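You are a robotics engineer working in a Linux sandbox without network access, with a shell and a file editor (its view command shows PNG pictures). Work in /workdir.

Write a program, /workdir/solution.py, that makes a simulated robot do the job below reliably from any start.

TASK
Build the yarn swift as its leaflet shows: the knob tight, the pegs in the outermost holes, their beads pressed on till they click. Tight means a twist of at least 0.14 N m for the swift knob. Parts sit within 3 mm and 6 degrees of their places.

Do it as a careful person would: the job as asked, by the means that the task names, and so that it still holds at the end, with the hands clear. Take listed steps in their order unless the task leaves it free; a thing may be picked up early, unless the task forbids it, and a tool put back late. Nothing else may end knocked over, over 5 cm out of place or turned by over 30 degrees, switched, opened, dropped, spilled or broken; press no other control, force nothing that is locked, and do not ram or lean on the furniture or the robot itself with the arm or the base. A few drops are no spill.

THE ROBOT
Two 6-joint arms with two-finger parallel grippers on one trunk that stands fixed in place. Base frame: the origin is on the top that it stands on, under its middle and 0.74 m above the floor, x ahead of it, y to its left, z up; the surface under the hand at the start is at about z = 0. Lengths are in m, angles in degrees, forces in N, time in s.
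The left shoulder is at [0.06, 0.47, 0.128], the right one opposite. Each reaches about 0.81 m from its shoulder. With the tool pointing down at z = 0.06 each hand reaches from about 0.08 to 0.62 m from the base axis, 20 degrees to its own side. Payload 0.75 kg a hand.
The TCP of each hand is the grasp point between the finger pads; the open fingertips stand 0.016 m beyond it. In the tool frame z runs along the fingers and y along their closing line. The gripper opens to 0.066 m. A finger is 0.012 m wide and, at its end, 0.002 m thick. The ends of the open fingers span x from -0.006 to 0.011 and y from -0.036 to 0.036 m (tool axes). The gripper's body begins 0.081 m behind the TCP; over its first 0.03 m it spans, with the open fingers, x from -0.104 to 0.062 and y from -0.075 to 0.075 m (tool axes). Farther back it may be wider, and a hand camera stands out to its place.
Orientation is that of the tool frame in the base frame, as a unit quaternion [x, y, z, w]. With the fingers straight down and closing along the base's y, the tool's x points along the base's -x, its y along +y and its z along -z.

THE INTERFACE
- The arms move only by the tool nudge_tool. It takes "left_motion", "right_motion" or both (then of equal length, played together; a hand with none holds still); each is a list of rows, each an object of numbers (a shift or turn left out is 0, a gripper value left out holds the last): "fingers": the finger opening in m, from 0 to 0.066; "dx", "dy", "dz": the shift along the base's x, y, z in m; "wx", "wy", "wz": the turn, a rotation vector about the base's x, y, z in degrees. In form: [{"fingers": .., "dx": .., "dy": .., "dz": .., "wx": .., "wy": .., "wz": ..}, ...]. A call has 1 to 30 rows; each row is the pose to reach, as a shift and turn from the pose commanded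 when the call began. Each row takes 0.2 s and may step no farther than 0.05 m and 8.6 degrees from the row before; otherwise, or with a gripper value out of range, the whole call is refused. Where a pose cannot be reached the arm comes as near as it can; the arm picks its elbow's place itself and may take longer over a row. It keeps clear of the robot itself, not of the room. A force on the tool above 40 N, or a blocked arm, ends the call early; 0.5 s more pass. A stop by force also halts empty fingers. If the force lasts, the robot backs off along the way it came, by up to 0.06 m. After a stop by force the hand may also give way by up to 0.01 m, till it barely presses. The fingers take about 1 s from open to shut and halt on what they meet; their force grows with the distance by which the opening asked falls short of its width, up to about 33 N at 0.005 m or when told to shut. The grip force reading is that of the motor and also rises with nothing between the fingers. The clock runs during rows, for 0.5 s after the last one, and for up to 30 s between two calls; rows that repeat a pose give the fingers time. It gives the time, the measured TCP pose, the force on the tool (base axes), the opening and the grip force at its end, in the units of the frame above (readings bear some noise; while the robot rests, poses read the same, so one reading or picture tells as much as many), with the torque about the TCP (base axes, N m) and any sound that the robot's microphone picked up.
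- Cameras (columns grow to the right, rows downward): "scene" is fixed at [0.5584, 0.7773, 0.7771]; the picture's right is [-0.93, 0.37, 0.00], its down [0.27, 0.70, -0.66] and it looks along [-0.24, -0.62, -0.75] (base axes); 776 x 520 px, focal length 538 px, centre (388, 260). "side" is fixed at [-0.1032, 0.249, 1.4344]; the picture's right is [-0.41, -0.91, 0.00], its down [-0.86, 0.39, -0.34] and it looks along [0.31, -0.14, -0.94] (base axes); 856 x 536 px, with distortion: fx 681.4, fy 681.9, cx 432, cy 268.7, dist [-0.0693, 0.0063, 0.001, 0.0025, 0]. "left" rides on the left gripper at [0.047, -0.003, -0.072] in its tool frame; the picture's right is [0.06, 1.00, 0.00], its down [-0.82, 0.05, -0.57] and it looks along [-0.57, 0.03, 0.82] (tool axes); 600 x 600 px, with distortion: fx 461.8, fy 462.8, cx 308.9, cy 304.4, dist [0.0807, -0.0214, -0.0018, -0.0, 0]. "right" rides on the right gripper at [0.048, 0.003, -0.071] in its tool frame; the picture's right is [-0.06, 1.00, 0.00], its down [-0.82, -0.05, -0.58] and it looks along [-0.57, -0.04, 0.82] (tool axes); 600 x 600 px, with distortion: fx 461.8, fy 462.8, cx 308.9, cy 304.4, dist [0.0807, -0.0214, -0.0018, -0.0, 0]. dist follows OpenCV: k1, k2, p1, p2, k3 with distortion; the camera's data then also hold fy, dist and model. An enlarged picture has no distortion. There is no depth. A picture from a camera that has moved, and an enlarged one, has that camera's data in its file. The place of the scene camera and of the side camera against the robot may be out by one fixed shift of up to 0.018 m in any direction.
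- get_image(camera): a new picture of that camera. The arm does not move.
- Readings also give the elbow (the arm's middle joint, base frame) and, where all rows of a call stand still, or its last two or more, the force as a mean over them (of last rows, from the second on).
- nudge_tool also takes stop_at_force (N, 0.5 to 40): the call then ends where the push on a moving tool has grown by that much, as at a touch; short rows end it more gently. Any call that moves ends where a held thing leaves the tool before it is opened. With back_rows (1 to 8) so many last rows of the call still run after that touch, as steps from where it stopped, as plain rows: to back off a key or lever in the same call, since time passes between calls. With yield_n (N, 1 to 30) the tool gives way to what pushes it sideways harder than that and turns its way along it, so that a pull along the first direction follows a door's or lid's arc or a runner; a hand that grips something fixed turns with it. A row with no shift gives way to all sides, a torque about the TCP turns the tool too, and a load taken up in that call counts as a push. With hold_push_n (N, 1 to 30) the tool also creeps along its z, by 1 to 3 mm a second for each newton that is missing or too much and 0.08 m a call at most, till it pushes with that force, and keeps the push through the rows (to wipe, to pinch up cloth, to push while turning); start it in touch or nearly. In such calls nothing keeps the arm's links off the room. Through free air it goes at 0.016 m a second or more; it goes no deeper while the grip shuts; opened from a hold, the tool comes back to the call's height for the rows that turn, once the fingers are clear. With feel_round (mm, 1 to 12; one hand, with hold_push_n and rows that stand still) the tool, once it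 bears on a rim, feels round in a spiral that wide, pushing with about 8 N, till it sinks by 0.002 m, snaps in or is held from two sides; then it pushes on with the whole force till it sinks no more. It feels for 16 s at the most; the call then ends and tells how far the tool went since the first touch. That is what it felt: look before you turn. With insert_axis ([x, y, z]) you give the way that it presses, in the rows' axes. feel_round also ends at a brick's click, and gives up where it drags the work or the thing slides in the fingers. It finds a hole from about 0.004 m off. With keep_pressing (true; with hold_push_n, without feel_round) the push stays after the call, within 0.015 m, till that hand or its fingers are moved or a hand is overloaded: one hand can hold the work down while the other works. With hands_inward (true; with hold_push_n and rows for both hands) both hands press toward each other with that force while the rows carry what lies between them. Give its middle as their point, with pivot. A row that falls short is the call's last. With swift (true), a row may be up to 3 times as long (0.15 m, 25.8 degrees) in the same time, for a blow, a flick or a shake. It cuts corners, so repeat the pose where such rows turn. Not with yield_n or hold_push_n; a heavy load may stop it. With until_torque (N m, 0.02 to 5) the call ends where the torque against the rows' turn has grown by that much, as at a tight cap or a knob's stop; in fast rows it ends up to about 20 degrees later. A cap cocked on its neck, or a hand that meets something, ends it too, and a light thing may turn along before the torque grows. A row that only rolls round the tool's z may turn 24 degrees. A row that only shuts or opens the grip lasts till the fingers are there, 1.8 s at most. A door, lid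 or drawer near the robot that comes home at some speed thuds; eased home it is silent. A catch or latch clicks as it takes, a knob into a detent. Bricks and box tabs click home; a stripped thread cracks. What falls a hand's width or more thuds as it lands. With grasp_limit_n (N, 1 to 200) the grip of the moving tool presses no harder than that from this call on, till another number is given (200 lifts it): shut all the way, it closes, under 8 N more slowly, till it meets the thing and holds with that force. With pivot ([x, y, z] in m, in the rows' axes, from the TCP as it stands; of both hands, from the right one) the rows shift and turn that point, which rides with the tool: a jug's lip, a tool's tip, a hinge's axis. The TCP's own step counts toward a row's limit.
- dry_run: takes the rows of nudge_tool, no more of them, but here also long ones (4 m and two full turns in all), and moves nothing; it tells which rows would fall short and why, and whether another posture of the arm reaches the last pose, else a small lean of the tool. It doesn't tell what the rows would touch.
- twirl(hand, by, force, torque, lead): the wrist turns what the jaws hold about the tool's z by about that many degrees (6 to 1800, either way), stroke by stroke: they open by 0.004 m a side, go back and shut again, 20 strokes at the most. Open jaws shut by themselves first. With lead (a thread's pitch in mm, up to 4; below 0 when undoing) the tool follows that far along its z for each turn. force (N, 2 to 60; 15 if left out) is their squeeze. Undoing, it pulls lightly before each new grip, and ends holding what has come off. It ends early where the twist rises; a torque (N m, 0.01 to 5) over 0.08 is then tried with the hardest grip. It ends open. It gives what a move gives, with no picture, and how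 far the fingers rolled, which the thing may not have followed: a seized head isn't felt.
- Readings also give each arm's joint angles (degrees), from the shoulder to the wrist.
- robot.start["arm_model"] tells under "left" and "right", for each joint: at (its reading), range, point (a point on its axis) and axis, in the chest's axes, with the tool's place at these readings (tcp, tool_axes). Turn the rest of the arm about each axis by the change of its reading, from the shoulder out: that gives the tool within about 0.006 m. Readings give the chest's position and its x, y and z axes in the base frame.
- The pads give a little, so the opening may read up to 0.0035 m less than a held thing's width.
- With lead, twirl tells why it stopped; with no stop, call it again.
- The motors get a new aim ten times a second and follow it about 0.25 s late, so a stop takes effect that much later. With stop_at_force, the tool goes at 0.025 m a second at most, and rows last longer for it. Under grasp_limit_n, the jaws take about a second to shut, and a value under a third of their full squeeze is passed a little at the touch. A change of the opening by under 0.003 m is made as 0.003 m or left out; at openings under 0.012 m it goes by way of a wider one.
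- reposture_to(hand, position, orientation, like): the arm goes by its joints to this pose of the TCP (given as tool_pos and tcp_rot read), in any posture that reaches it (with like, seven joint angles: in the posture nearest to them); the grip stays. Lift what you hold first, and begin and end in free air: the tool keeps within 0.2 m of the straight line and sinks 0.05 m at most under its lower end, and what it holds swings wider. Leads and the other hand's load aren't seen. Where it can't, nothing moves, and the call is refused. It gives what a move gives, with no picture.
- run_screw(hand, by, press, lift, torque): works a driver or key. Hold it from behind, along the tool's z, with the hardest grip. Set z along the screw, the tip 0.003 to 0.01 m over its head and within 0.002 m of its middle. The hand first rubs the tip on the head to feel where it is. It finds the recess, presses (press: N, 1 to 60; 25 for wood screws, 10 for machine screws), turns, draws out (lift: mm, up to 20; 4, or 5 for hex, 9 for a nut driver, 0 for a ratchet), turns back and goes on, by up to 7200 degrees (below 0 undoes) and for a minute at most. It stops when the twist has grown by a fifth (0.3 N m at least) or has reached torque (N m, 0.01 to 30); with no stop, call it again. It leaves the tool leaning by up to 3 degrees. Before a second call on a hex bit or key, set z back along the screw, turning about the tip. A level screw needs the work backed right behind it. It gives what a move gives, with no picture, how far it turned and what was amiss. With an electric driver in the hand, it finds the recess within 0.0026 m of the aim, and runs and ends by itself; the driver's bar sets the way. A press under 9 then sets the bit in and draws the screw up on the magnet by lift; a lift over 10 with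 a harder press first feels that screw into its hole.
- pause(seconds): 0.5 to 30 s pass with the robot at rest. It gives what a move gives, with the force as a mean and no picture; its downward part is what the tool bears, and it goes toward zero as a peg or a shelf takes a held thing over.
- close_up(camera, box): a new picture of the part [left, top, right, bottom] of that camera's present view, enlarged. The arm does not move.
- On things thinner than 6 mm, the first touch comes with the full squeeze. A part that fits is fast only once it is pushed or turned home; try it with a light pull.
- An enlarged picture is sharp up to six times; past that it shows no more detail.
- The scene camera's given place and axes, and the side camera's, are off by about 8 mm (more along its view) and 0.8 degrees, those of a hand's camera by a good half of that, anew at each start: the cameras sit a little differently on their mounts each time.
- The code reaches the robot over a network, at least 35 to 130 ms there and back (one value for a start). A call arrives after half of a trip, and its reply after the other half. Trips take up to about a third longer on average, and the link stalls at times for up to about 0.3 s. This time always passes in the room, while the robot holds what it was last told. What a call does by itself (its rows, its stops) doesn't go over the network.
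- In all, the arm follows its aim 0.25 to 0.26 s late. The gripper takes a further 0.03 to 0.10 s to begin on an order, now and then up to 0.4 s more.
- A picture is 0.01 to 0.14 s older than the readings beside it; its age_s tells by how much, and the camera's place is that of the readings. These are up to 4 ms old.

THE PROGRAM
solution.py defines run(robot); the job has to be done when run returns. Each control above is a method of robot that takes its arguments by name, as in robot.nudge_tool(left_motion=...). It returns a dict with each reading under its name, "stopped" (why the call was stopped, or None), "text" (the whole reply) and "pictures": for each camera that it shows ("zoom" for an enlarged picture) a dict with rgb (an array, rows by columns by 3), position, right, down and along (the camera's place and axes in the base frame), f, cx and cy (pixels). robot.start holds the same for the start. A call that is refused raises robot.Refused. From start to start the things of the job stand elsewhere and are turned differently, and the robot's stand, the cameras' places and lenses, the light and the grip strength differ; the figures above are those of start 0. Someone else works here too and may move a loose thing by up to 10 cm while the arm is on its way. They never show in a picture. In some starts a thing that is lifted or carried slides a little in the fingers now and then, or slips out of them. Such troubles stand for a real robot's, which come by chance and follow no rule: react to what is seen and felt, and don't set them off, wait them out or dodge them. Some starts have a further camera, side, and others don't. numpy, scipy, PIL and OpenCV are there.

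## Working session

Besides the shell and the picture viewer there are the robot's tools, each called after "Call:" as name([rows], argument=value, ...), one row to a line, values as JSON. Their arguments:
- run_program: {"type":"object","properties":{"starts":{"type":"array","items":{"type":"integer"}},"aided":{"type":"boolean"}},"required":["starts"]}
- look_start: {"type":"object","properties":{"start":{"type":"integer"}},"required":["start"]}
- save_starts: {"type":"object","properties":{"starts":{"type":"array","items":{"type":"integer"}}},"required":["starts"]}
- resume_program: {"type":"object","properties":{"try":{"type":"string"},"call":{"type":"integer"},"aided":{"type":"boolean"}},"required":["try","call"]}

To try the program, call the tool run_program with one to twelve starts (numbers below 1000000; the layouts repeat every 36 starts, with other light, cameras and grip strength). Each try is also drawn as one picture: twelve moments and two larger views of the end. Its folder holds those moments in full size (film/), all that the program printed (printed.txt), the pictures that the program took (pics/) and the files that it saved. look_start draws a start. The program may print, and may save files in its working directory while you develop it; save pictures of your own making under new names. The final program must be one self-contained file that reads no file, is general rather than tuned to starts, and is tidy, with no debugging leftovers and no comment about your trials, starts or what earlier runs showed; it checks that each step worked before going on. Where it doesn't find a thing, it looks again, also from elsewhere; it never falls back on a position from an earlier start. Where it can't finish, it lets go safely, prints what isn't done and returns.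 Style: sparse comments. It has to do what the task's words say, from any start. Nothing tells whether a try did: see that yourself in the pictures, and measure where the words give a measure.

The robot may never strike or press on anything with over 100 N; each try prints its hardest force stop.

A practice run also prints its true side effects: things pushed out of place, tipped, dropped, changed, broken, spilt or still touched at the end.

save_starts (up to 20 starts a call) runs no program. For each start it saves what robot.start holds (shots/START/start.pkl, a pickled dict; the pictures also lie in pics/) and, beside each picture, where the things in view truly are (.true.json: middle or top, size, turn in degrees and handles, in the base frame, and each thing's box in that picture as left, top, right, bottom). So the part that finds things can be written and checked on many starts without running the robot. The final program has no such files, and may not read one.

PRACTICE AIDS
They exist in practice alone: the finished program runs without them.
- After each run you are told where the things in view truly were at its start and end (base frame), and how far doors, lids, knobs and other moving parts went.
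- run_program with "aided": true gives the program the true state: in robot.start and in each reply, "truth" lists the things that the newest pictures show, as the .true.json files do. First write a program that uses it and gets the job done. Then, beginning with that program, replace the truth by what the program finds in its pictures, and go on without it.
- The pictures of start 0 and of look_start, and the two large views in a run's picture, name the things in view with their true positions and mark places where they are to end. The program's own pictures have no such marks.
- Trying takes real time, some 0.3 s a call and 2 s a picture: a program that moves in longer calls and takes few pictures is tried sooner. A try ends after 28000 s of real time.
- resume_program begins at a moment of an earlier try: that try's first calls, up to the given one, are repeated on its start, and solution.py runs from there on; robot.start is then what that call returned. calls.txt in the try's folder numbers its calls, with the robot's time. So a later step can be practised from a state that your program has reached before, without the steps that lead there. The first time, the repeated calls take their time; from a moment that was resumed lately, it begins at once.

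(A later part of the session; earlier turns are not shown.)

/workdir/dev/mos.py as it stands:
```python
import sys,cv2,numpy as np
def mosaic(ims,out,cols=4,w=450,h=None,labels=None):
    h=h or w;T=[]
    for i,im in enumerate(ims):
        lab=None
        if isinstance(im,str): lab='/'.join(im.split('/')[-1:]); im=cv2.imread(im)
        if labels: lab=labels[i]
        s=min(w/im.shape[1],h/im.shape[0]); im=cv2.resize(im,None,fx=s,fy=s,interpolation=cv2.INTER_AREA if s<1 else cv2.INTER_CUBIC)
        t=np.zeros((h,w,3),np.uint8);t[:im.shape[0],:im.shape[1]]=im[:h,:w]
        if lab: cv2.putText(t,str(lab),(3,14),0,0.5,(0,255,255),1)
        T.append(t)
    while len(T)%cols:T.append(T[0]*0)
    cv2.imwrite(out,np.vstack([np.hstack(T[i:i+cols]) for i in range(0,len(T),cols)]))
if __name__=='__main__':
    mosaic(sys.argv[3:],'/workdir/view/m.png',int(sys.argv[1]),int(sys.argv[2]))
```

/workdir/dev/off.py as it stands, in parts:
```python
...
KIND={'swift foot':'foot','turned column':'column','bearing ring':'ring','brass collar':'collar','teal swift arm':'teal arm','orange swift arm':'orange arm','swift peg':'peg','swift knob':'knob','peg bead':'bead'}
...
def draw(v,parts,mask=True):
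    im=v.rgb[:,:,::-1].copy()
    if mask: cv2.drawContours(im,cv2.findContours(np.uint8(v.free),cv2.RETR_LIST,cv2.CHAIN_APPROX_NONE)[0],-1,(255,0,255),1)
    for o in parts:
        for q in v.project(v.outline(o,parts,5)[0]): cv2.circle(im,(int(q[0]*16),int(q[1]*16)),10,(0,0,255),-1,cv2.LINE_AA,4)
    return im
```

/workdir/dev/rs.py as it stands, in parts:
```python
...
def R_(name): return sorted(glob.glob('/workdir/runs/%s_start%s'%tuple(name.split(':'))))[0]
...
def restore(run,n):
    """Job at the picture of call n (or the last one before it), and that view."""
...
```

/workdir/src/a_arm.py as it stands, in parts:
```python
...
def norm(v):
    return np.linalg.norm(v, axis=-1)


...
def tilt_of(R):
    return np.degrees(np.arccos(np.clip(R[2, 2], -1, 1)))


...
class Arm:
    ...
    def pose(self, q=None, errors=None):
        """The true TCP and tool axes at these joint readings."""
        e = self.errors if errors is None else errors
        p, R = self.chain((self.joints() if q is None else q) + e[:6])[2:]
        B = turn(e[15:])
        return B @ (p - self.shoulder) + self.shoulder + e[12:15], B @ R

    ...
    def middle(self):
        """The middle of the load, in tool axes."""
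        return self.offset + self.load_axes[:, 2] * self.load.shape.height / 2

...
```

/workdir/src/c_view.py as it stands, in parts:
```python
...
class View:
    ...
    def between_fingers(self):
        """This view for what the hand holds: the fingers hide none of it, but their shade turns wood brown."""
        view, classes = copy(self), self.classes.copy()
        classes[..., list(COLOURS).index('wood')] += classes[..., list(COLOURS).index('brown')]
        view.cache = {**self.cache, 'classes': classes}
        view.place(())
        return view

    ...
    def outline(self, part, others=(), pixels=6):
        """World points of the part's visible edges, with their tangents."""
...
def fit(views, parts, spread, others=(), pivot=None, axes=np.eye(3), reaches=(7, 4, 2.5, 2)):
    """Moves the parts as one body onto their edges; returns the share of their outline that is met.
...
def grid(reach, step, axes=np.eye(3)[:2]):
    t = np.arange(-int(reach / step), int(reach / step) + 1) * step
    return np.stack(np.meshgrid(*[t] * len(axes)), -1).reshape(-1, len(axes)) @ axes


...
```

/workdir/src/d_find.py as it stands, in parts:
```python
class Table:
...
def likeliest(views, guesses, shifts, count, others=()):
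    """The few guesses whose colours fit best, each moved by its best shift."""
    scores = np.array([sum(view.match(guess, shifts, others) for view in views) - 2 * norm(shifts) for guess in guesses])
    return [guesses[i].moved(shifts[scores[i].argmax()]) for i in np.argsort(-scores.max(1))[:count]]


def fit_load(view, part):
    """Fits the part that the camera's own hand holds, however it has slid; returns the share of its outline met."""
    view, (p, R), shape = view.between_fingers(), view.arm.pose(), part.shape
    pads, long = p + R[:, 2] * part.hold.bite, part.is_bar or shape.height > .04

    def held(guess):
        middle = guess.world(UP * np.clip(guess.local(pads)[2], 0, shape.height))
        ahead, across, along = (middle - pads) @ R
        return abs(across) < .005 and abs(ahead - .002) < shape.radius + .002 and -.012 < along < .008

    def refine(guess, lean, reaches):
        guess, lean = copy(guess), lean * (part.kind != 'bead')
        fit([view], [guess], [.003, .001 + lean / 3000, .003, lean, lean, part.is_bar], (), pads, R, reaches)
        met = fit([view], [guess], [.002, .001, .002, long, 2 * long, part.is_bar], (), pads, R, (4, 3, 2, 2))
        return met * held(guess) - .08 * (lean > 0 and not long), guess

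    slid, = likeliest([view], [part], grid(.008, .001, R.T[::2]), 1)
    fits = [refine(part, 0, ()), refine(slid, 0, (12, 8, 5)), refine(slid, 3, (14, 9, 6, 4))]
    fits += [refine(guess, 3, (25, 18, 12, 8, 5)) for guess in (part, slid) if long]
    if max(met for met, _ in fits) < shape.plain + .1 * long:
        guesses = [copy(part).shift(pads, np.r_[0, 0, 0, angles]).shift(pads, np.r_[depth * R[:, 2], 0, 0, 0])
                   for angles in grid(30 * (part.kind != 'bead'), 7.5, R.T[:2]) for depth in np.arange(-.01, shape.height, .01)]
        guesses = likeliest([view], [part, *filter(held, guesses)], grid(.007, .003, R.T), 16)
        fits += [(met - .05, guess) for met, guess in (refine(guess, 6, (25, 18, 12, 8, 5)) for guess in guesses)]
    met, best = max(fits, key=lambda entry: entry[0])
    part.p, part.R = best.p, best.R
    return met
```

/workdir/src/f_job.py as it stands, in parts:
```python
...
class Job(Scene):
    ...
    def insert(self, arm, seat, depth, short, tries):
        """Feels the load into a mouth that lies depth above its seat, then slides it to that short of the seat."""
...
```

```bash
cd /workdir && cut -c1-175 runs/038_start26/trace.txt | awk '($1>=78 && $1<=101) || ($1>=335 && $1<=425)' | grep -v "^ " | grep -v "track foot" | head -80; cd dev; python3 rs.py s600 038:25 175 196 raw 218
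```

```text
79 133s confirm foot [197.4,71.2,0.0] err[2.4,1.2,0.0] tilt0/0.0 score=0.80 both=[0.8]
81 136s over foot [197.4,71.2,0.0] l g29.7 F[-3.0,6.6,0.9] cost0.3 pitch0 miss=[0.0,0.6,-0.4]
90 148s confirm foot [233.7,16.6,0.0] err[2.7,1.6,0.0] tilt0/0.0 score=0.86 both=[0.9]
90 148s site foot [233.7,16.6,0.0] site=[233.7,16.6,0.0]
93 157s confirm column [203.3,-91.5,0.0] err[3.3,1.5,0.0] tilt0/0.0 score=0.63 both=[0.6]
95 160s over column [203.3,-91.5,0.0] r g61.6 F[-2.1,-5.3,1.6] cost0.5 pitch0 miss=[-0.6,0.3,0.0]
97 161s load column [203.0,-90.2,0.4] err[2.9,0.9,0.4] tilt0/0.2 r g37.4 F[-1.7,-5.7,2.9] off[1.0,0.4,16.8] met=0.79
100 166s load column [234.8,12.1,149.2] err[6.0,-4.1,42.3] tilt31/32.2 r g37.4 F[-6.2,-20.8,-3.4] off[1.3,-0.2,6.4] met=0.42
100 166s FAILED the column would not go on
335 519s stroke knob [234.9,17.1,109.6] r g31.8 F[-1.2,-4.1,-0.9] T0.10 q6 161.6 [234.1,16.9,127.6] stopped=None
338 523s knob knob [234.7,16.9,108.5] err[3.7,1.9,0.5] tilt0/0.0 r g49.8 F[-3.5,-8.8,-3.3] met=0.51
345 ['roll', 'screw', 'attempt', 'build']  stopped in row 19 (right hand): the torque grew by the amount asked; the commanded pose is now the m
345 535s stroke knob [234.7,16.9,108.5] r g31.0 F[-1.2,1.0,0.2] T-0.23 q6 87.5 [228.4,17.5,125.3] stopped=stopped in row 19 (right hand): the torque grew by the amoun
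346 536s tight knob [234.7,16.9,108.5] r g30.9 F[-3.0,-7.1,0.6] T0.30 q6 88.1 [228.2,17.5,125.3]
347 538s tight knob [234.7,16.9,108.5] r g30.3 F[-0.7,2.9,0.6] T0.10 q6 90.7 [227.6,18.3,125.3]
348 539s tight knob [234.7,16.9,108.5] r g30.0 F[0.5,3.8,0.5] T0.17 q6 92.3 [227.3,18.8,125.4]
349 540s tight knob [234.7,16.9,108.5] r g29.7 F[0.5,3.1,0.4] T0.18 q6 94.2 [227.0,19.3,125.3]
350 541s tight knob [234.7,16.9,108.5] r g29.4 F[-1.4,-2.4,0.4] T0.27 q6 96.0 [226.8,19.6,125.4]
351 542s tight knob [234.7,16.9,108.5] r g29.3 F[-2.6,-4.1,-0.5] T0.26 q6 98.1 [228.8,19.0,125.6]
355 546s FAILED the knob is not tight
368 568s knob knob [236.3,15.3,106.8] err[3.3,1.3,-0.2] tilt0/0.0 l g49.6 F[2.4,-3.2,3.5] met=0.43
372 ['roll', 'screw', 'attempt', 'build']  stopped in row 2 (left hand): the torque grew by the amount asked; the commanded pose is now the mea
372 572s stroke knob [236.3,15.3,106.8] l g31.6 F[2.2,-2.8,0.0] T-0.23 q6 -156.8 [235.9,12.9,124.7] stopped=stopped in row 2 (left hand): the torque grew by the amount 
373 574s tight knob [236.3,15.3,106.8] l g31.3 F[-3.3,4.4,0.4] T0.40 q6 -156.3 [236.0,12.7,124.7]
377 577s seated knob [235.9,17.1,108.2] err[2.9,1.1,1.2] tilt0/0.0 met=0.45 d=[-0.0,-0.4,1.2]
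382 588s confirm peg [339.8,-120.0,9.0] err[2.8,1.0,-0.5] tilt0/0.0 score=0.68 both=[0.7]
384 591s over peg [339.8,-120.0,9.0] r g36.2 F[-6.0,-7.0,0.0] cost0.5 pitch0 miss=[0.2,-0.9,-0.7]
386 592s load peg [339.7,-119.9,9.6] err[2.6,1.1,0.1] tilt0/0.1 r g12.4 F[-4.2,-6.1,-0.4] off[1.0,-0.0,41.5] met=0.82
401 614s lifted l g27.6 F[-0.9,1.9,-2.2] short=[0.0,0.0,1.3] tipped=-0.26
404 617s load peg [234.0,-131.7,118.2] err[3.3,0.8,0.7] tilt2/2.4 r g12.4 F[2.2,2.1,2.9] off[1.4,0.8,41.7] met=0.80
407 621s aim peg [234.0,-131.7,118.2] r g12.4 F[0.2,-0.3,-0.2] miss=[0.3,-0.3,4.8] X=[236.7,-131.8,90.8]
409 624s in peg [234.0,-131.7,118.2] r g12.4 F[-1.8,-3.9,0.6] miss=[-0.4,-0.2,-4.2] x=[-7.7,-6.4]
410 625s lower peg [234.0,-131.7,118.2] r g12.4 F[3.7,6.6,5.6] miss=[0.6,-0.3,0.6]
411 625s load peg [237.2,-131.6,80.1] err[2.8,1.8,0.6] tilt2/2.2 r g12.4 F[3.7,6.6,5.6] off[1.4,1.0,42.0] met=0.82
411 625s down peg [237.2,-131.6,80.1] miss=[-0.3,-0.1,1.4]
415 629s seated peg [236.9,-131.8,80.5] err[3.0,1.3,-0.1] tilt2/2.5 met=0.83 d=[-0.2,-0.6,1.5]
422 642s confirm peg [333.3,-170.0,9.0] err[3.3,1.0,-0.5] tilt0/0.0 score=0.67 both=[0.7]
424 645s over peg [333.3,-170.0,9.0] r g35.5 F[-2.3,-2.4,1.7] cost0.5 pitch0 miss=[0.2,-0.0,-0.5]
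```

View /workdir/view/m.png

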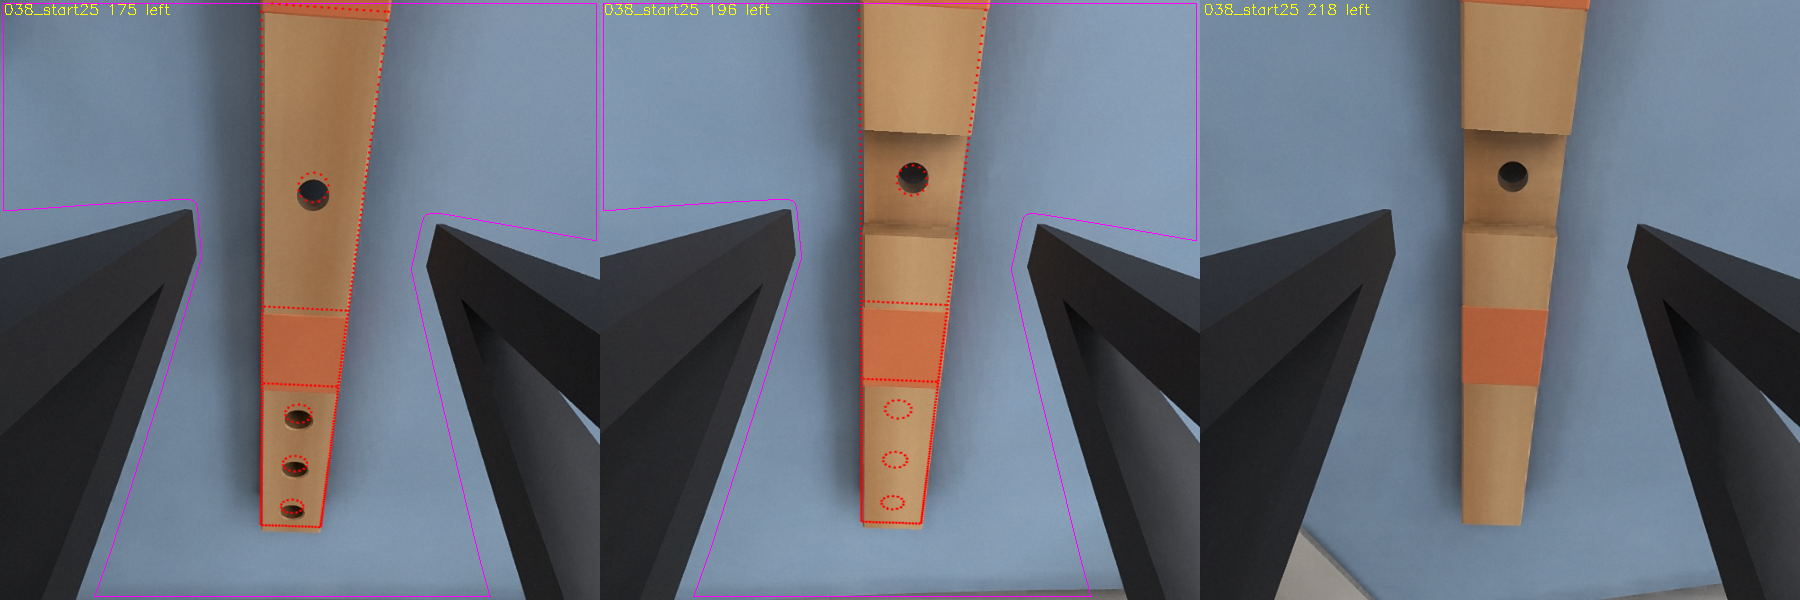

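```bash
cd /workdir && cut -c1-185 runs/038_start26/trace.txt | awk '($1>=500 && $1<=680)' | grep -v "^ " | grep -v "track foot\|lifted\|confirm" | head -80
```

```text
502 754s over peg [319.1,-270.6,9.0] r g35.5 F[-2.4,-1.6,1.9] cost0.5 pitch0 miss=[-0.4,-0.8,-0.6]
504 755s load peg [317.2,-270.7,13.5] err[1.1,0.5,4.0] tilt1/0.3 r g12.4 F[-1.5,1.0,2.3] off[3.6,0.3,38.9] met=0.71
522 782s load peg [234.4,-131.7,118.0] err[2.3,0.2,3.5] tilt3/2.8 r g12.4 F[2.0,1.0,3.7] off[3.2,0.3,39.6] met=0.69
525 786s aim peg [234.4,-131.7,118.0] r g12.4 F[0.7,-0.3,-0.1] miss=[-0.1,-0.2,4.6] X=[236.0,-132.6,90.7]
528 790s out peg [234.4,-131.7,118.0] r g12.4 F[-2.1,-1.5,6.7] miss=[-1.2,-0.6,-0.3] x=[-7.6,-6.5]
530 792s load peg [237.6,-131.6,123.5] err[2.2,0.6,9.7] tilt6/5.8 r g12.4 F[1.8,2.0,-2.3] off[0.4,0.9,32.4] met=0.72
531 794s aim peg [237.6,-131.6,123.5] r g12.4 F[-0.8,-0.4,1.8] miss=[0.1,-0.5,5.5] X=[235.9,-132.5,88.8]
534 799s out peg [237.6,-131.6,123.5] r g12.4 F[0.6,0.3,5.7] miss=[-0.3,-0.4,-1.1] x=[-7.6,-6.5]
536 800s load peg [235.7,-134.0,119.8] err[2.6,0.3,17.2] tilt3/3.7 r g12.4 F[1.3,-0.5,-5.5] off[0.4,0.8,25.1] met=0.78
541 806s aim peg [235.7,-134.0,119.8] r g12.4 F[-1.6,-1.2,5.9] miss=[0.0,0.1,7.0] X=[235.4,-132.6,89.1]
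544 811s out peg [235.7,-134.0,119.8] r g12.4 F[-2.5,-3.9,11.8] miss=[0.2,0.1,2.9] x=[-7.6,-6.5]
546 812s load peg [234.9,-133.8,115.0] err[3.0,0.3,18.4] tilt2/2.7 r g12.4 F[-0.8,0.8,-6.1] off[0.3,0.7,24.0] met=0.75
551 818s aim peg [234.9,-133.8,115.0] r g12.4 F[-2.9,-6.3,3.4] miss=[0.4,-0.2,6.9] X=[235.2,-132.7,89.5]
554 822s out peg [234.9,-133.8,115.0] r g12.4 F[-2.5,-5.4,10.9] miss=[0.6,0.3,2.3] x=[-7.6,-6.5]
555 824s FAILED the peg would not go on
566 836s load peg [256.1,-433.8,259.9] err[2.2,1.0,2.3] tilt5/4.0 r g12.4 F[-2.9,0.4,-3.8] off[0.3,1.0,38.7] met=0.74
583 854s load peg [235.3,-132.3,119.7] err[2.6,1.1,3.2] tilt2/2.1 r g12.4 F[0.1,1.0,3.8] off[0.6,0.9,38.2] met=0.76
586 858s aim peg [235.3,-132.3,119.7] r g12.4 F[1.7,3.4,0.7] miss=[-0.0,0.0,5.5] X=[236.1,-132.4,91.1]
587 859s in peg [235.3,-132.3,119.7] r g12.4 F[-2.4,-1.9,2.2] miss=[-0.6,-0.1,-2.3] x=[-10.0,0.7]
588 860s lower peg [235.3,-132.3,119.7] r g12.4 F[1.9,2.7,11.1] miss=[1.0,-0.3,0.1]
589 860s load peg [237.0,-132.4,91.7] err[2.7,1.2,14.2] tilt2/1.8 r g12.4 F[1.9,2.7,11.1] off[1.5,1.1,26.8] met=0.82
589 860s down peg [237.0,-132.4,91.7] miss=[-0.1,-0.6,13.7]
591 862s load peg [234.5,-134.8,115.7] err[3.4,0.9,14.1] tilt2/1.8 r g12.4 F[0.3,-0.8,-5.6] off[1.3,1.0,26.5] met=0.78
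596 868s aim peg [234.5,-134.8,115.7] r g12.4 F[1.7,3.6,1.2] miss=[1.2,-0.2,6.1] X=[236.0,-132.3,89.7]
599 872s out peg [234.5,-134.8,115.7] r g12.4 F[-1.3,-2.9,4.7] miss=[-0.3,-0.4,0.4] x=[-10.0,0.7]
601 874s load peg [240.5,-135.3,107.0] err[2.7,0.8,5.1] tilt3/7.4 r g12.4 F[0.4,-0.1,-4.8] off[-3.8,-0.8,34.2] met=0.83
605 878s aim peg [240.5,-135.3,107.0] r g12.4 F[-3.6,-6.1,6.0] miss=[-0.1,0.0,5.6] X=[234.9,-132.4,89.5]
608 883s out peg [240.5,-135.3,107.0] r g12.4 F[-2.1,-4.8,9.1] miss=[0.3,0.1,1.9] x=[-9.9,0.6]
610 885s load peg [237.4,-135.5,120.3] err[5.9,-0.8,10.7] tilt8/1.8 r g12.4 F[1.4,-0.4,-4.9] off[-5.4,-1.5,27.8] met=0.65
615 891s aim peg [237.4,-135.5,120.3] r g12.4 F[-2.3,-3.6,5.9] miss=[0.4,0.5,8.7] X=[234.8,-132.4,89.6]
618 895s out peg [237.4,-135.5,120.3] r g12.4 F[-1.6,-5.1,12.8] miss=[0.6,0.5,4.3] x=[-9.9,0.6]
619 897s FAILED the peg would not go on
630 908s load peg [257.6,-435.3,284.0] err[1.7,0.7,24.3] tilt2/6.3 r g12.4 F[-3.9,-1.2,-6.2] off[-1.6,-0.3,13.9] met=0.69
647 927s load peg [231.6,-132.9,126.9] err[4.9,0.6,31.3] tilt5/4.3 r g12.4 F[1.7,1.8,2.8] off[2.0,0.5,8.1] met=0.70
652 933s aim peg [231.6,-132.9,126.9] r g12.9 F[-0.6,-2.2,11.5] miss=[3.6,4.0,15.9] X=[235.5,-131.9,91.4]
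655 938s out peg [231.6,-132.9,126.9] r g14.5 F[0.2,-0.2,15.4] miss=[-1.3,-0.1,3.0] x=[-7.6,-6.5]
657 939s load peg [234.2,-131.6,94.3] err[3.4,1.8,0.2] tilt9/9.3 r g14.5 F[6.7,8.5,0.3] off[1.2,1.7,29.3] met=0.84
662 946s aim peg [234.2,-131.6,94.3] r g14.5 F[1.7,1.3,0.3] miss=[0.1,-0.5,4.9] X=[232.5,-131.9,88.9]
664 949s in peg [234.2,-131.6,94.3] r g14.5 F[-2.3,-5.4,1.3] miss=[-0.1,0.7,-4.4] x=[-7.6,-6.4]
665 950s lower peg [234.2,-131.6,94.3] r g14.5 F[3.7,5.1,10.2] miss=[0.5,0.4,-0.4]
666 950s load peg [233.3,-131.3,77.4] err[3.2,0.5,-0.2] tilt3/3.2 r g14.5 F[3.7,5.1,10.2] off[1.3,1.3,29.5] met=0.90
666 950s down peg [233.3,-131.3,77.4] miss=[0.3,0.1,-0.1]
670 953s seated peg [233.0,-131.1,79.0] err[3.0,1.5,0.5] tilt3/3.1 met=0.85 d=[-0.2,0.1,0.8]
678 966s over bead [86.2,143.1,0.0] l g47.5 F[0.5,0.9,3.0] cost0.6 pitch0 miss=[0.3,-0.1,-0.1]
680 968s load bead [86.5,142.9,-0.3] err[3.5,1.9,-0.3] tilt0/0.0 l g24.6 F[0.5,0.6,3.4] off[0.9,-0.2,18.9] met=0.82
```

```bash
cd /workdir/dev; python3 rs.py s600 038:26 386 504 530 536 583 589
```

```text
(no output)
```

View /workdir/view/m.png

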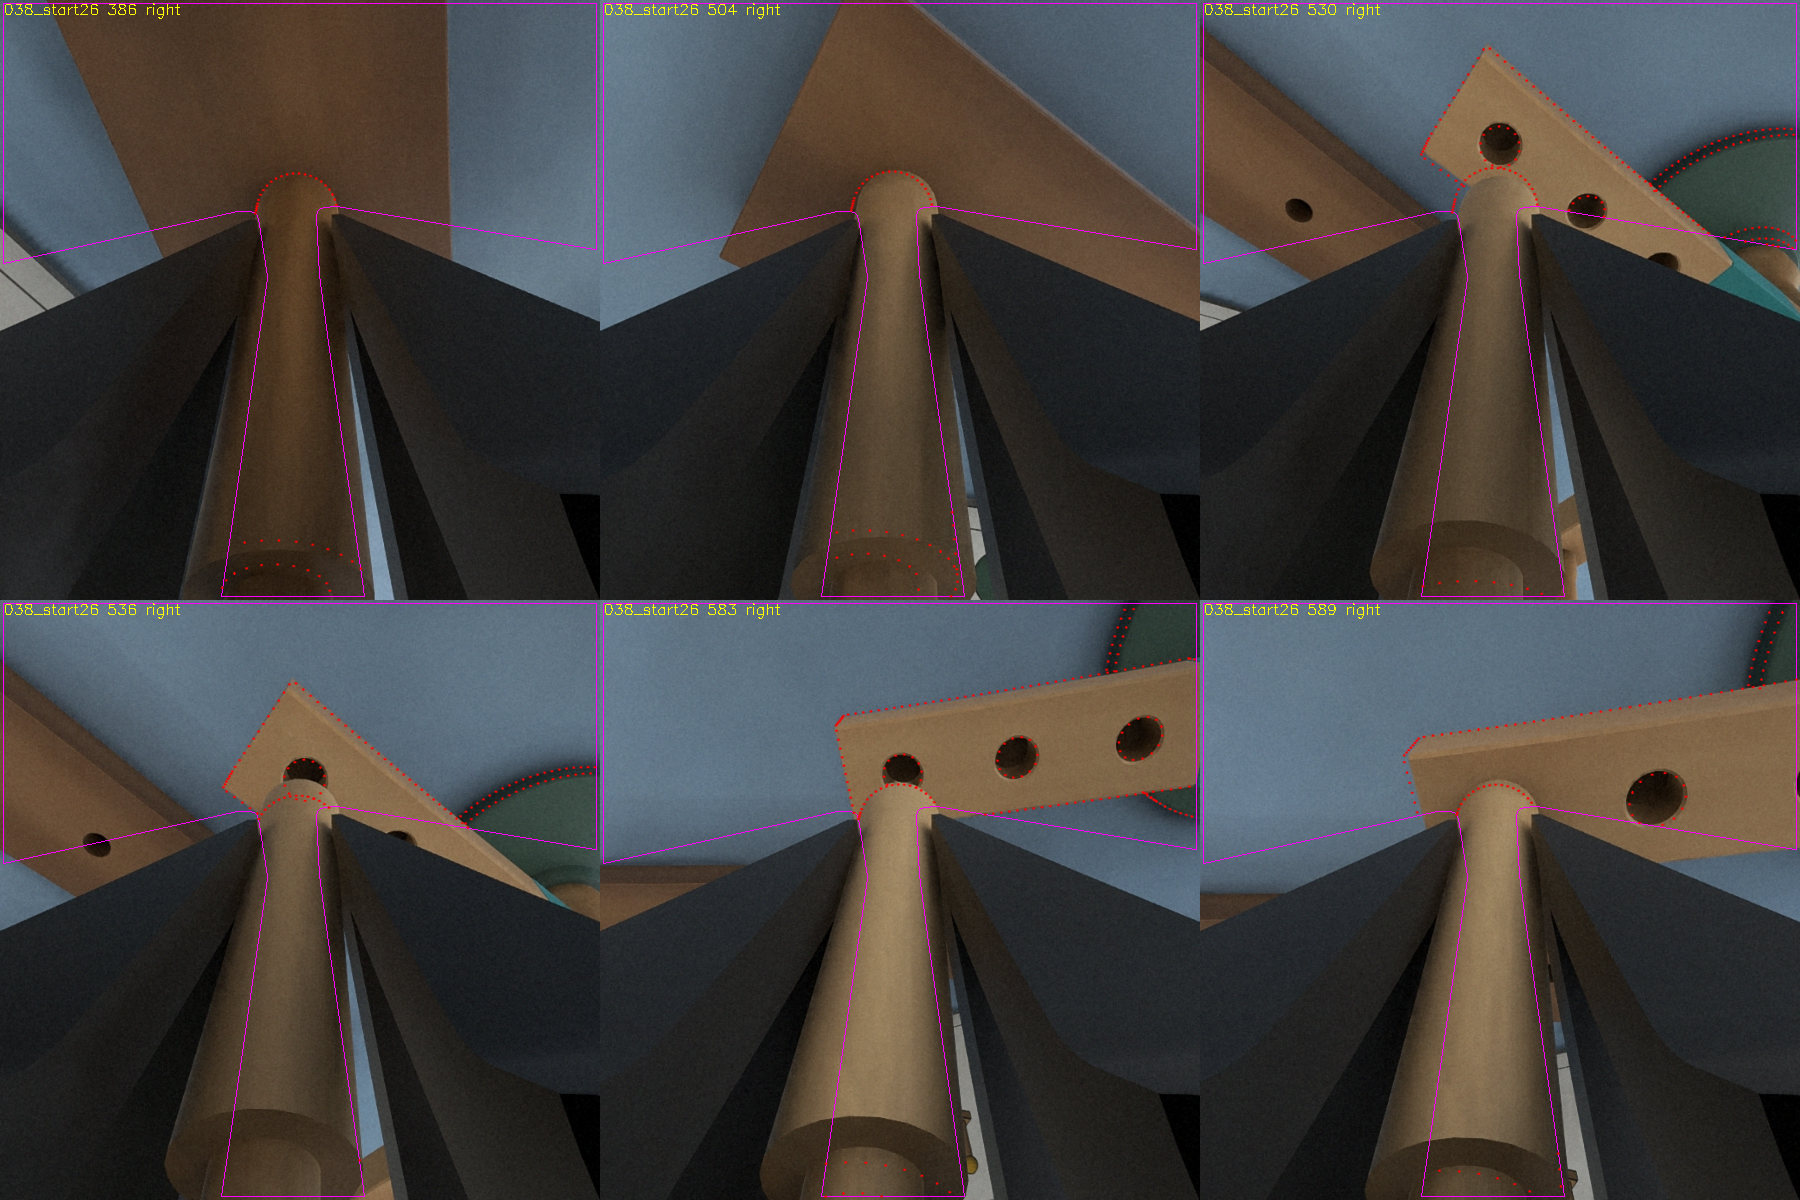

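```bash
cd /workdir/dev; cat h2.py; cat ed.py; grep -h " load peg" ../runs/03[58]_*/trace.txt | sed 's/.*err\[\(.*\)\] tilt.*/\1/' | awk -F, '{z=$3; b=int((z+100.5))-100; h[b]++} END{for(k in h) print k,h[k]}' | sort -n | tr '\n' ';'
```

```text
from rs import *
def tr(v,part):
    c=part.world(UP*part.shape.height/2);t=min([t for t in v.truth if KIND.get(t['name'])==part.kind],key=lambda t:norm(t['centre']-c));return t
kinds=sys.argv[1].split(',');S={}
for name in [a for a in sys.argv[2:] if ':' in a]:
    run=R_(name);prev=None
    for l in log(run)[1:]:
        d=l[2]
        if d['pictures'] and 'state' in d:
            J,v=restore(run,d['n']);part=v.arm.load
            if part is None or (part.kind.split()[0] not in kinds and kinds!=['all']) or not v.arm.holds(): continue
            if prev and prev[0]==part.kind and 'pick' not in d['stack']: v.arm.offset,v.arm.load_axes=prev[1:];v.arm.carry()
            t=tr(v,part);t0=time.time();m=fit_load(v,part);v.arm.take(part);a=part;prev=(part.kind,v.arm.offset,v.arm.load_axes)
            ft=[t for t in v.truth if t['name']=='swift foot'];e0=(J.foot.p-ft[0]['centre'])*FLAT if ft else 0
            e=(a.world(UP*a.shape.height/2)-t['centre']-e0)*1000
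            S.setdefault(part.kind,[]).append((m,*e,tilt_of(a.R)-t['tilt']))
            if 'v' in sys.argv or m<part.shape.plain+.1 or abs(e).max()>2.5 or abs(tilt_of(a.R)-t['tilt'])>4: print('%s %3d %-6s T%2d | %.2f t%4.1f %s'%(name,d['n'],part.kind[:6],t['tilt'],m,tilt_of(a.R),' '.join('%4.1f'%x for x in e)),(v.arm.offset*1000).round(1),'%.1fs'%(time.time()-t0))
for k,s in S.items(): s=np.array(s);print(k,len(s),'met pct',np.percentile(s[:,0],[0,10,50]).round(2),'med|err|',np.median(abs(s[:,1:]),0).round(1))
A,B,C,D,E,F=['/workdir/src/'+n for n in ('a_arm.py','b_shapes.py','c_view.py','d_find.py','e_plan.py','f_job.py')]
def sub(f,a,b,n=1):
    s=open(f).read();assert s.count(a)>=1,(f,a);open(f,'w').write(s.replace(a,b,n))
def method(f,name,text,indent='    '):
    """replace (or with empty text delete) a whole def"""
    import re
    s=open(f).read();m=re.search(r'^%sdef %s\(.*?(?=^%s(def |@|class )|^\S|\Z)'%(indent,name,indent),s,re.S|re.M) if indent else re.search(r'^def %s\(.*?\n(?=^\S|\Z)'%name,s,re.S|re.M)
    assert m,name
    tail=m.group(0)[len(m.group(0).rstrip('\n')):]
    open(f,'w').write(s[:m.start()]+(text.strip('\n')+tail if text else '')+s[m.end():])
-1 9;0 140;1 49;2 1;3 1;4 2;5 1;10 1;11 1;14 2;17 1;18 1;24 1;31 1;
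```

```bash
cd /workdir/dev; cat > h4.py <<'EOF'
from rs import *
import off
run=R_('038:26');ims=[]
for n in (504,522):
    J,v=restore(run,n);part=v.arm.load
    t=min([t for t in v.truth if KIND.get(t['name'])=='peg'],key=lambda t:norm(t['centre']-part.middle()))
    view,(p,R)=v.between_fingers(),v.arm.pose();pads=p+R[:,2]*part.hold.bite
    slid,=likeliest([view],[part],grid(.008,.001,R.T[::2]),1)
    for g,lean,reaches in ((part,0,()),(slid,0,(12,8,5)),(slid,3,(14,9,6,4)),(part,3,(25,18,12,8,5)),(slid,3,(25,18,12,8,5))):
        g=copy(g);fit([view],[g],[.003,.001+lean/3000,.003,lean,lean,0],(),pads,R,reaches)
        met=fit([view],[g],[.002,.001,.002,1,2,0],(),pads,R,(4,3,2,2))
        print(n,lean,reaches,'met %.2f'%met,len(view.outline(g)[0]),((g.middle()-t['centre'])*1000).round(1),round(tilt_of(g.R),1),t['tilt'])
        if n==504: ims.append(draw(view,[g],False)[130:,130:470])
mosaic(ims,'/workdir/view/m.png',5,340,470,['']*5)
EOF
OMP_NUM_THREADS=1 python3 h4.py
```

```text
504 0 () met 0.38 151 [ 3.2  0.3 -0.6] 0.3 1
504 0 (12, 8, 5) met 0.58 117 [5.1 1.4 6.6] 0.8 1
504 3 (14, 9, 6, 4) met 0.59 125 [3.5 2.2 4.9] 5.0 1
504 3 (25, 18, 12, 8, 5) met 0.65 149 [1.5 0.8 1.1] 1.0 1
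504 3 (25, 18, 12, 8, 5) met 0.71 128 [1.1 0.5 4. ] 0.3 1
522 0 () met 0.69 130 [2.3 0.2 3.5] 2.8 3
522 0 (12, 8, 5) met 0.67 150 [2.5 0.7 0.6] 2.8 3
522 3 (14, 9, 6, 4) met 0.67 150 [2.5 0.7 0.6] 2.8 3
522 3 (25, 18, 12, 8, 5) met 0.57 137 [2.4 0.7 2.4] 2.6 3
522 3 (25, 18, 12, 8, 5) met 0.66 150 [2.5 0.7 0.7] 2.8 3
```

View /workdir/view/m.png

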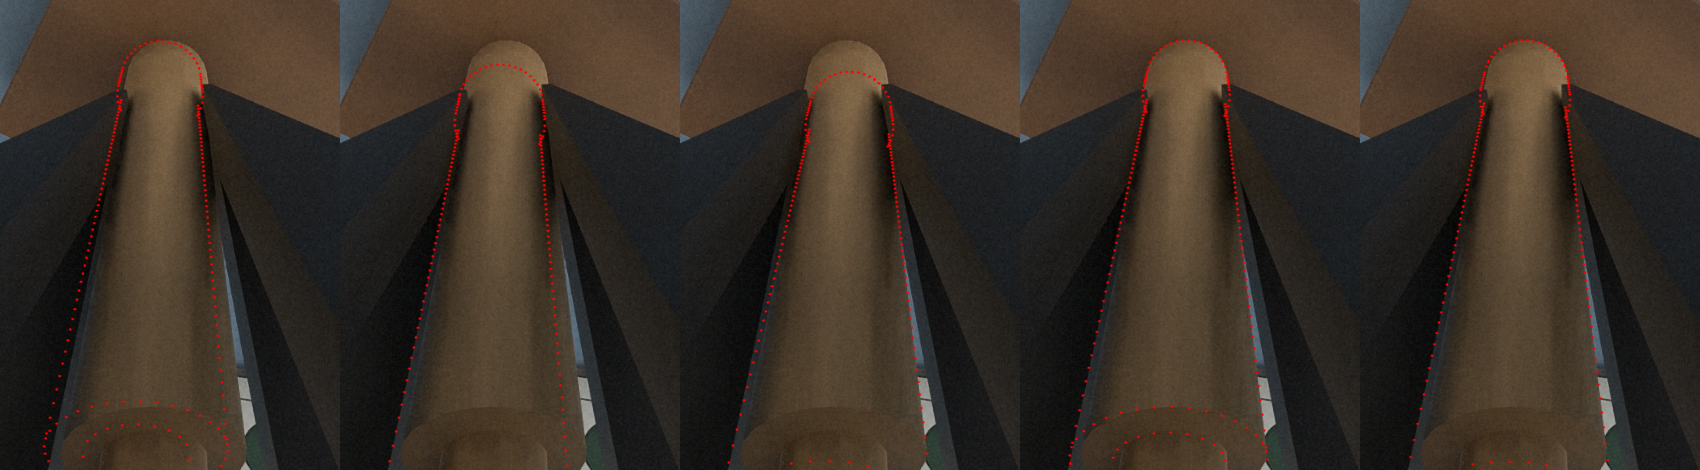

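```bash
cd /workdir && python3 - <<'EOF'
import sys;sys.path.insert(0,'dev');from ed import *
sub(D,"""        return met * held(guess) - .08 * (lean > 0 and not long), guess
""","""        shown = min(len(view.outline(guess)[0]) / usual, 1)
        return met * shown * held(guess) - .08 * (lean > 0 and not long), guess
""")
sub(D,"""    pads, long = p + R[:, 2] * part.hold.bite, part.is_bar or shape.height > .04
""","""    pads, long = p + R[:, 2] * part.hold.bite, part.is_bar or shape.height > .04
    usual = len(view.outline(part)[0]) + 1
""")
EOF
cd dev; sed -i "s/'pick' not in d\['stack'\]/'pick' not in d['stack'] and 'grab' not in d['stack']/" h2.py
(OMP_NUM_THREADS=1 python3 h2.py all 038:26 038:13 038:25 035:18 > /tmp/a.txt &
OMP_NUM_THREADS=1 python3 h2.py all 038:0 038:5 035:5 035:4 > /tmp/b.txt; wait); cat /tmp/a.txt /tmp/b.txt | cut -c1-120 | grep -v "035:5 \(8[89]\|9\|1[0-9][0-9][0-9]\)" | head -90
```

```text
038:26 100 column T31 | 0.38 t 1.3  5.1  9.0 35.7 [-0.9  0.8 16.8] 1.3s
038:26 109 column T28 | 0.37 t 3.1  9.4  1.1 41.3 [-0.3  1.  12.4] 1.4s
038:26 112 column T59 | 0.42 t29.5 28.9 -0.5 30.0 [ 0.3  1.  13.5] 1.3s
038:26 147 column T180 | 0.96 t 0.1  0.3 -0.2  0.6 [ 4.4 -0.  15.9] 0.2s
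038:26 160 column T179 | 0.86 t 0.5  0.8 -0.5  0.5 [ 0.1  1.1 15.7] 0.2s
038:26 163 column T180 | 0.82 t 0.3  0.7  0.1 -0.0 [-0.7  0.7 15.7] 0.2s
038:26 170 column T180 | 0.82 t 0.2  0.0 -0.1 -0.2 [-0.3  0.4 15.8] 0.2s
038:13 196 knob   T 0 | 0.38 t 0.0 -2.8 -2.2  1.7 [ 0.3  0.5 17.3] 0.2s
038:13 333 peg    T 2 | 0.58 t 1.7 -0.3 -1.1  0.8 [ 1.9  0.6 43.2] 1.3s
038:13 337 peg    T 2 | 0.59 t 2.0 -1.4 -0.7  0.4 [ 2.6  0.7 43. ] 1.2s
038:13 377 peg    T 2 | 0.57 t 2.3 -0.5 -0.9  0.4 [ 2.3  0.5 42.5] 1.2s
038:13 431 bead   T 0 | 0.56 t 0.0 -1.0 -1.6  0.4 [ 4.1  0.3 17.8] 0.1s
038:13 449 bead   T 2 | 0.58 t 1.9 -0.6 -1.2  0.5 [ 3.7  0.7 17.4] 0.1s
038:13 455 bead   T 2 | 0.52 t 1.4 -0.7 -1.8  0.4 [ 3.8  0.5 17.3] 0.1s
038:13 585 bead   T 1 | 0.81 t 0.0 -1.7 -3.7  2.0 [ 4.   0.7 17.2] 0.1s
038:13 603 bead   T17 | 0.67 t 1.7 -1.0 -2.1  0.8 [ 3.6  0.5 12.3] 0.1s
038:13 611 bead   T15 | 0.72 t 1.3 -1.3 -0.6  0.7 [ 3.3  0.6 11. ] 0.1s
038:13 617 bead   T15 | 0.72 t 1.6 -1.1 -0.8  1.1 [ 3.5  0.9 10.7] 0.1s
038:13 628 bead   T16 | 0.72 t 0.3 -3.1 -1.4  2.3 [ 4.3  0.7 10.5] 0.1s
038:13 631 bead   T16 | 0.67 t 0.2 -1.4 -2.3  1.3 [ 3.5  0.9 11.7] 0.1s
038:13 647 bead   T 0 | 0.95 t90.0 -1.3 -0.3  0.6 [12.9 -0.2 12.6] 0.1s
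038:13 650 bead   T60 | 0.94 t30.2 -1.8 -1.3  1.8 [13.  -0.1 14.4] 0.1s
038:13 668 bead   T153 | 0.75 t156.0 -2.0 -1.4  3.6 [13.8 -1.2 -5.7] 0.1s
038:13 672 bead   T72 | 0.74 t75.6 -0.6 -2.8  1.0 [12.2 -1.3 -4.6] 0.1s
038:13 694 bead   T103 | 0.54 t114.0 -1.3 -2.5  3.9 [16.7 -0.   6. ] 0.1s
038:13 697 bead   T19 | 0.57 t30.4 -0.5 -3.6  0.7 [17.7 -0.5  7.6] 0.1s
038:13 715 bead   T 0 | 0.73 t30.0 -2.3 -1.5  2.2 [-3.1 -0.3 16.4] 0.1s
038:13 718 bead   T30 | 0.87 t 0.3 -2.3 -2.2  1.5 [-4.   0.5 17. ] 0.1s
038:25  53 bead   T 0 | 0.59 t 0.0 -0.8 -2.1  0.7 [ 3.3 -0.  17.6] 0.1s
038:25  56 bead   T 0 | 0.58 t 0.2  1.5 -2.3  0.7 [ 3.4  0.4 17.6] 0.1s
038:25  81 bead   T 0 | 0.92 t 0.0 -2.8 -1.5  0.9 [ 2.7 -1.  17.2] 0.1s
038:25  84 bead   T 0 | 0.88 t 0.3 -2.6 -1.3  0.5 [ 2.8 -0.6 17.4] 0.1s
038:25 103 column T 0 | 0.86 t 0.2 -3.3  0.4  0.9 [ 1.8 -0.8 15.6] 0.2s
038:25 129 ring   T 0 | 0.80 t 0.0 -5.6 -1.6  0.7 [ 3.1 -1.1 15.8] 0.2s
038:25 157 teal a T 0 | 0.94 t 0.4  4.6  0.1 -0.3 [ 1.   0.8 18.7] 0.3s
038:25 179 orange T 0 | 0.86 t 0.8  3.8 -2.6  0.9 [ 3.4  0.7 21.5] 0.3s
038:25 201 orange T180 | 0.69 t 0.5  5.3 -3.1  0.9 [ 2.3  0.4 20.5] 0.2s
038:25 222 orange T180 | 0.72 t 0.5  4.9 -3.3  0.8 [ 3.5  0.8 21.4] 0.3s
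038:25 225 orange T180 | 0.77 t 0.2 -0.5 -1.0  0.6 [ 2.7 -0.1 21.3] 0.3s
038:25 229 orange T179 | 0.74 t 1.5 -0.3  0.1  0.3 [ 2.7  0.1 20.6] 0.2s
038:25 241 collar T 0 | 0.75 t 0.0 -3.9  0.4  0.8 [ 1.3 -1.1 15.2] 0.1s
038:25 262 knob   T 0 | 0.44 t 0.0 -5.0 -4.1  1.4 [ 0.4 -0.9 17.2] 0.2s
038:25 354 peg    T 2 | 0.75 t 2.2 -2.8  1.3  0.2 [ 3.1 -0.3 43.1] 0.2s
035:18  67 collar T 0 | 0.59 t 0.0  0.7 -1.0  0.1 [ 1.4  0.5 16.6] 0.1s
035:18 511 bead   T 2 | 0.60 t 1.8  0.6 -1.5  1.5 [ 3.8  1.3 16.3] 0.1s
knob 14 met pct [0.37 0.39 0.46] med|err| [0.4 0.3 1.  0.3]
bead 64 met pct [0.52 0.59 0.81] med|err| [0.9 1.1 0.6 0.3]
column 20 met pct [0.37 0.41 0.82] med|err| [0.4 0.4 0.6 0.5]
ring 14 met pct [0.7  0.73 0.8 ] med|err| [0.6 0.7 0.2 0.2]
teal arm 13 met pct [0.88 0.91 0.94] med|err| [0.4 0.5 0.2 0.4]
orange arm 14 met pct [0.69 0.73 0.86] med|err| [0.8 0.6 0.5 0.6]
collar 16 met pct [0.59 0.63 0.7 ] med|err| [0.8 0.9 0.5 0.2]
peg 53 met pct [0.57 0.63 0.75] med|err| [0.7 0.7 0.2 0.3]
038:0  51 knob   T 0 | 0.37 t 0.0  0.9 -0.3 -0.7 [-5.2 -0.1 17.7] 0.2s
038:5 218 collar T 1 | 0.70 t 0.5  1.0  1.0 -3.4 [-2.4  0.2 20.6] 0.1s
038:5 230 collar T 1 | 0.60 t 0.7  0.5  2.5 -2.4 [-2.6  0.1 20.1] 0.1s
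038:5 636 bead   T 0 | 0.81 t 0.0  2.8 -0.8  0.5 [ 1.4  0.6 17.4] 0.1s
035:5 100 bead   T 0 | 0.81 t 0.1  1.2 -2.6  0.5 [ 2.3  1.  18.6] 0.1s
035:5 193 orange T 0 | 0.90 t 0.7 -2.8 -0.7  0.1 [ 2.8 -0.7 22.6] 0.3s
035:5 214 collar T 0 | 0.65 t 0.0  3.1 -2.7 -3.0 [-0.4  0.1 20. ] 0.1s
035:5 539 bead   T25 | 0.62 t 1.4 -2.6  2.9  1.4 [ 3.1 -0.2 16.8] 0.1s
035:5 783 bead   T10 | 0.71 t 3.1 -1.4  2.3  1.2 [ 2.9 -0.2 16.4] 0.1s
035:5 808 bead   T 9 | 0.57 t 2.7 -1.0  2.2  0.7 [ 2.7 -0.3 15.9] 0.1s
035:5 826 bead   T12 | 0.54 t 3.5 -2.2  2.6  1.7 [ 2.6 -0.3 15.5] 0.1s
035:5 846 bead   T16 | 0.56 t 2.3 -1.5  3.0  1.5 [ 2.8  0.2 15.7] 0.1s
035:4 198 knob   T 0 | 0.38 t 0.0  1.0 -3.2  1.1 [-0.7 -1.1 17.1] 0.2s
knob 14 met pct [0.37 0.38 0.4 ] med|err| [1.  0.5 1.1 0.3]
bead 104 met pct [0.38 0.51 0.79] med|err| [0.8 1.1 0.7 0.3]
column 16 met pct [0.77 0.78 0.82] med|err| [0.5 0.8 0.3 0.3]
ring 12 met pct [0.68 0.72 0.8 ] med|err| [0.3 0.2 0.2 0.2]
teal arm 12 met pct [0.88 0.91 0.93] med|err| [0.5 0.4 0.3 0.2]
orange arm 12 met pct [0.81 0.84 0.88] med|err| [0.5 0.3 0.2 0.5]
collar 13 met pct [0.6  0.65 0.7 ] med|err| [0.5 0.8 0.4 0.2]
peg 49 met pct [0.6  0.65 0.71] med|err| [0.7 0.4 0.2 0.2]
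```

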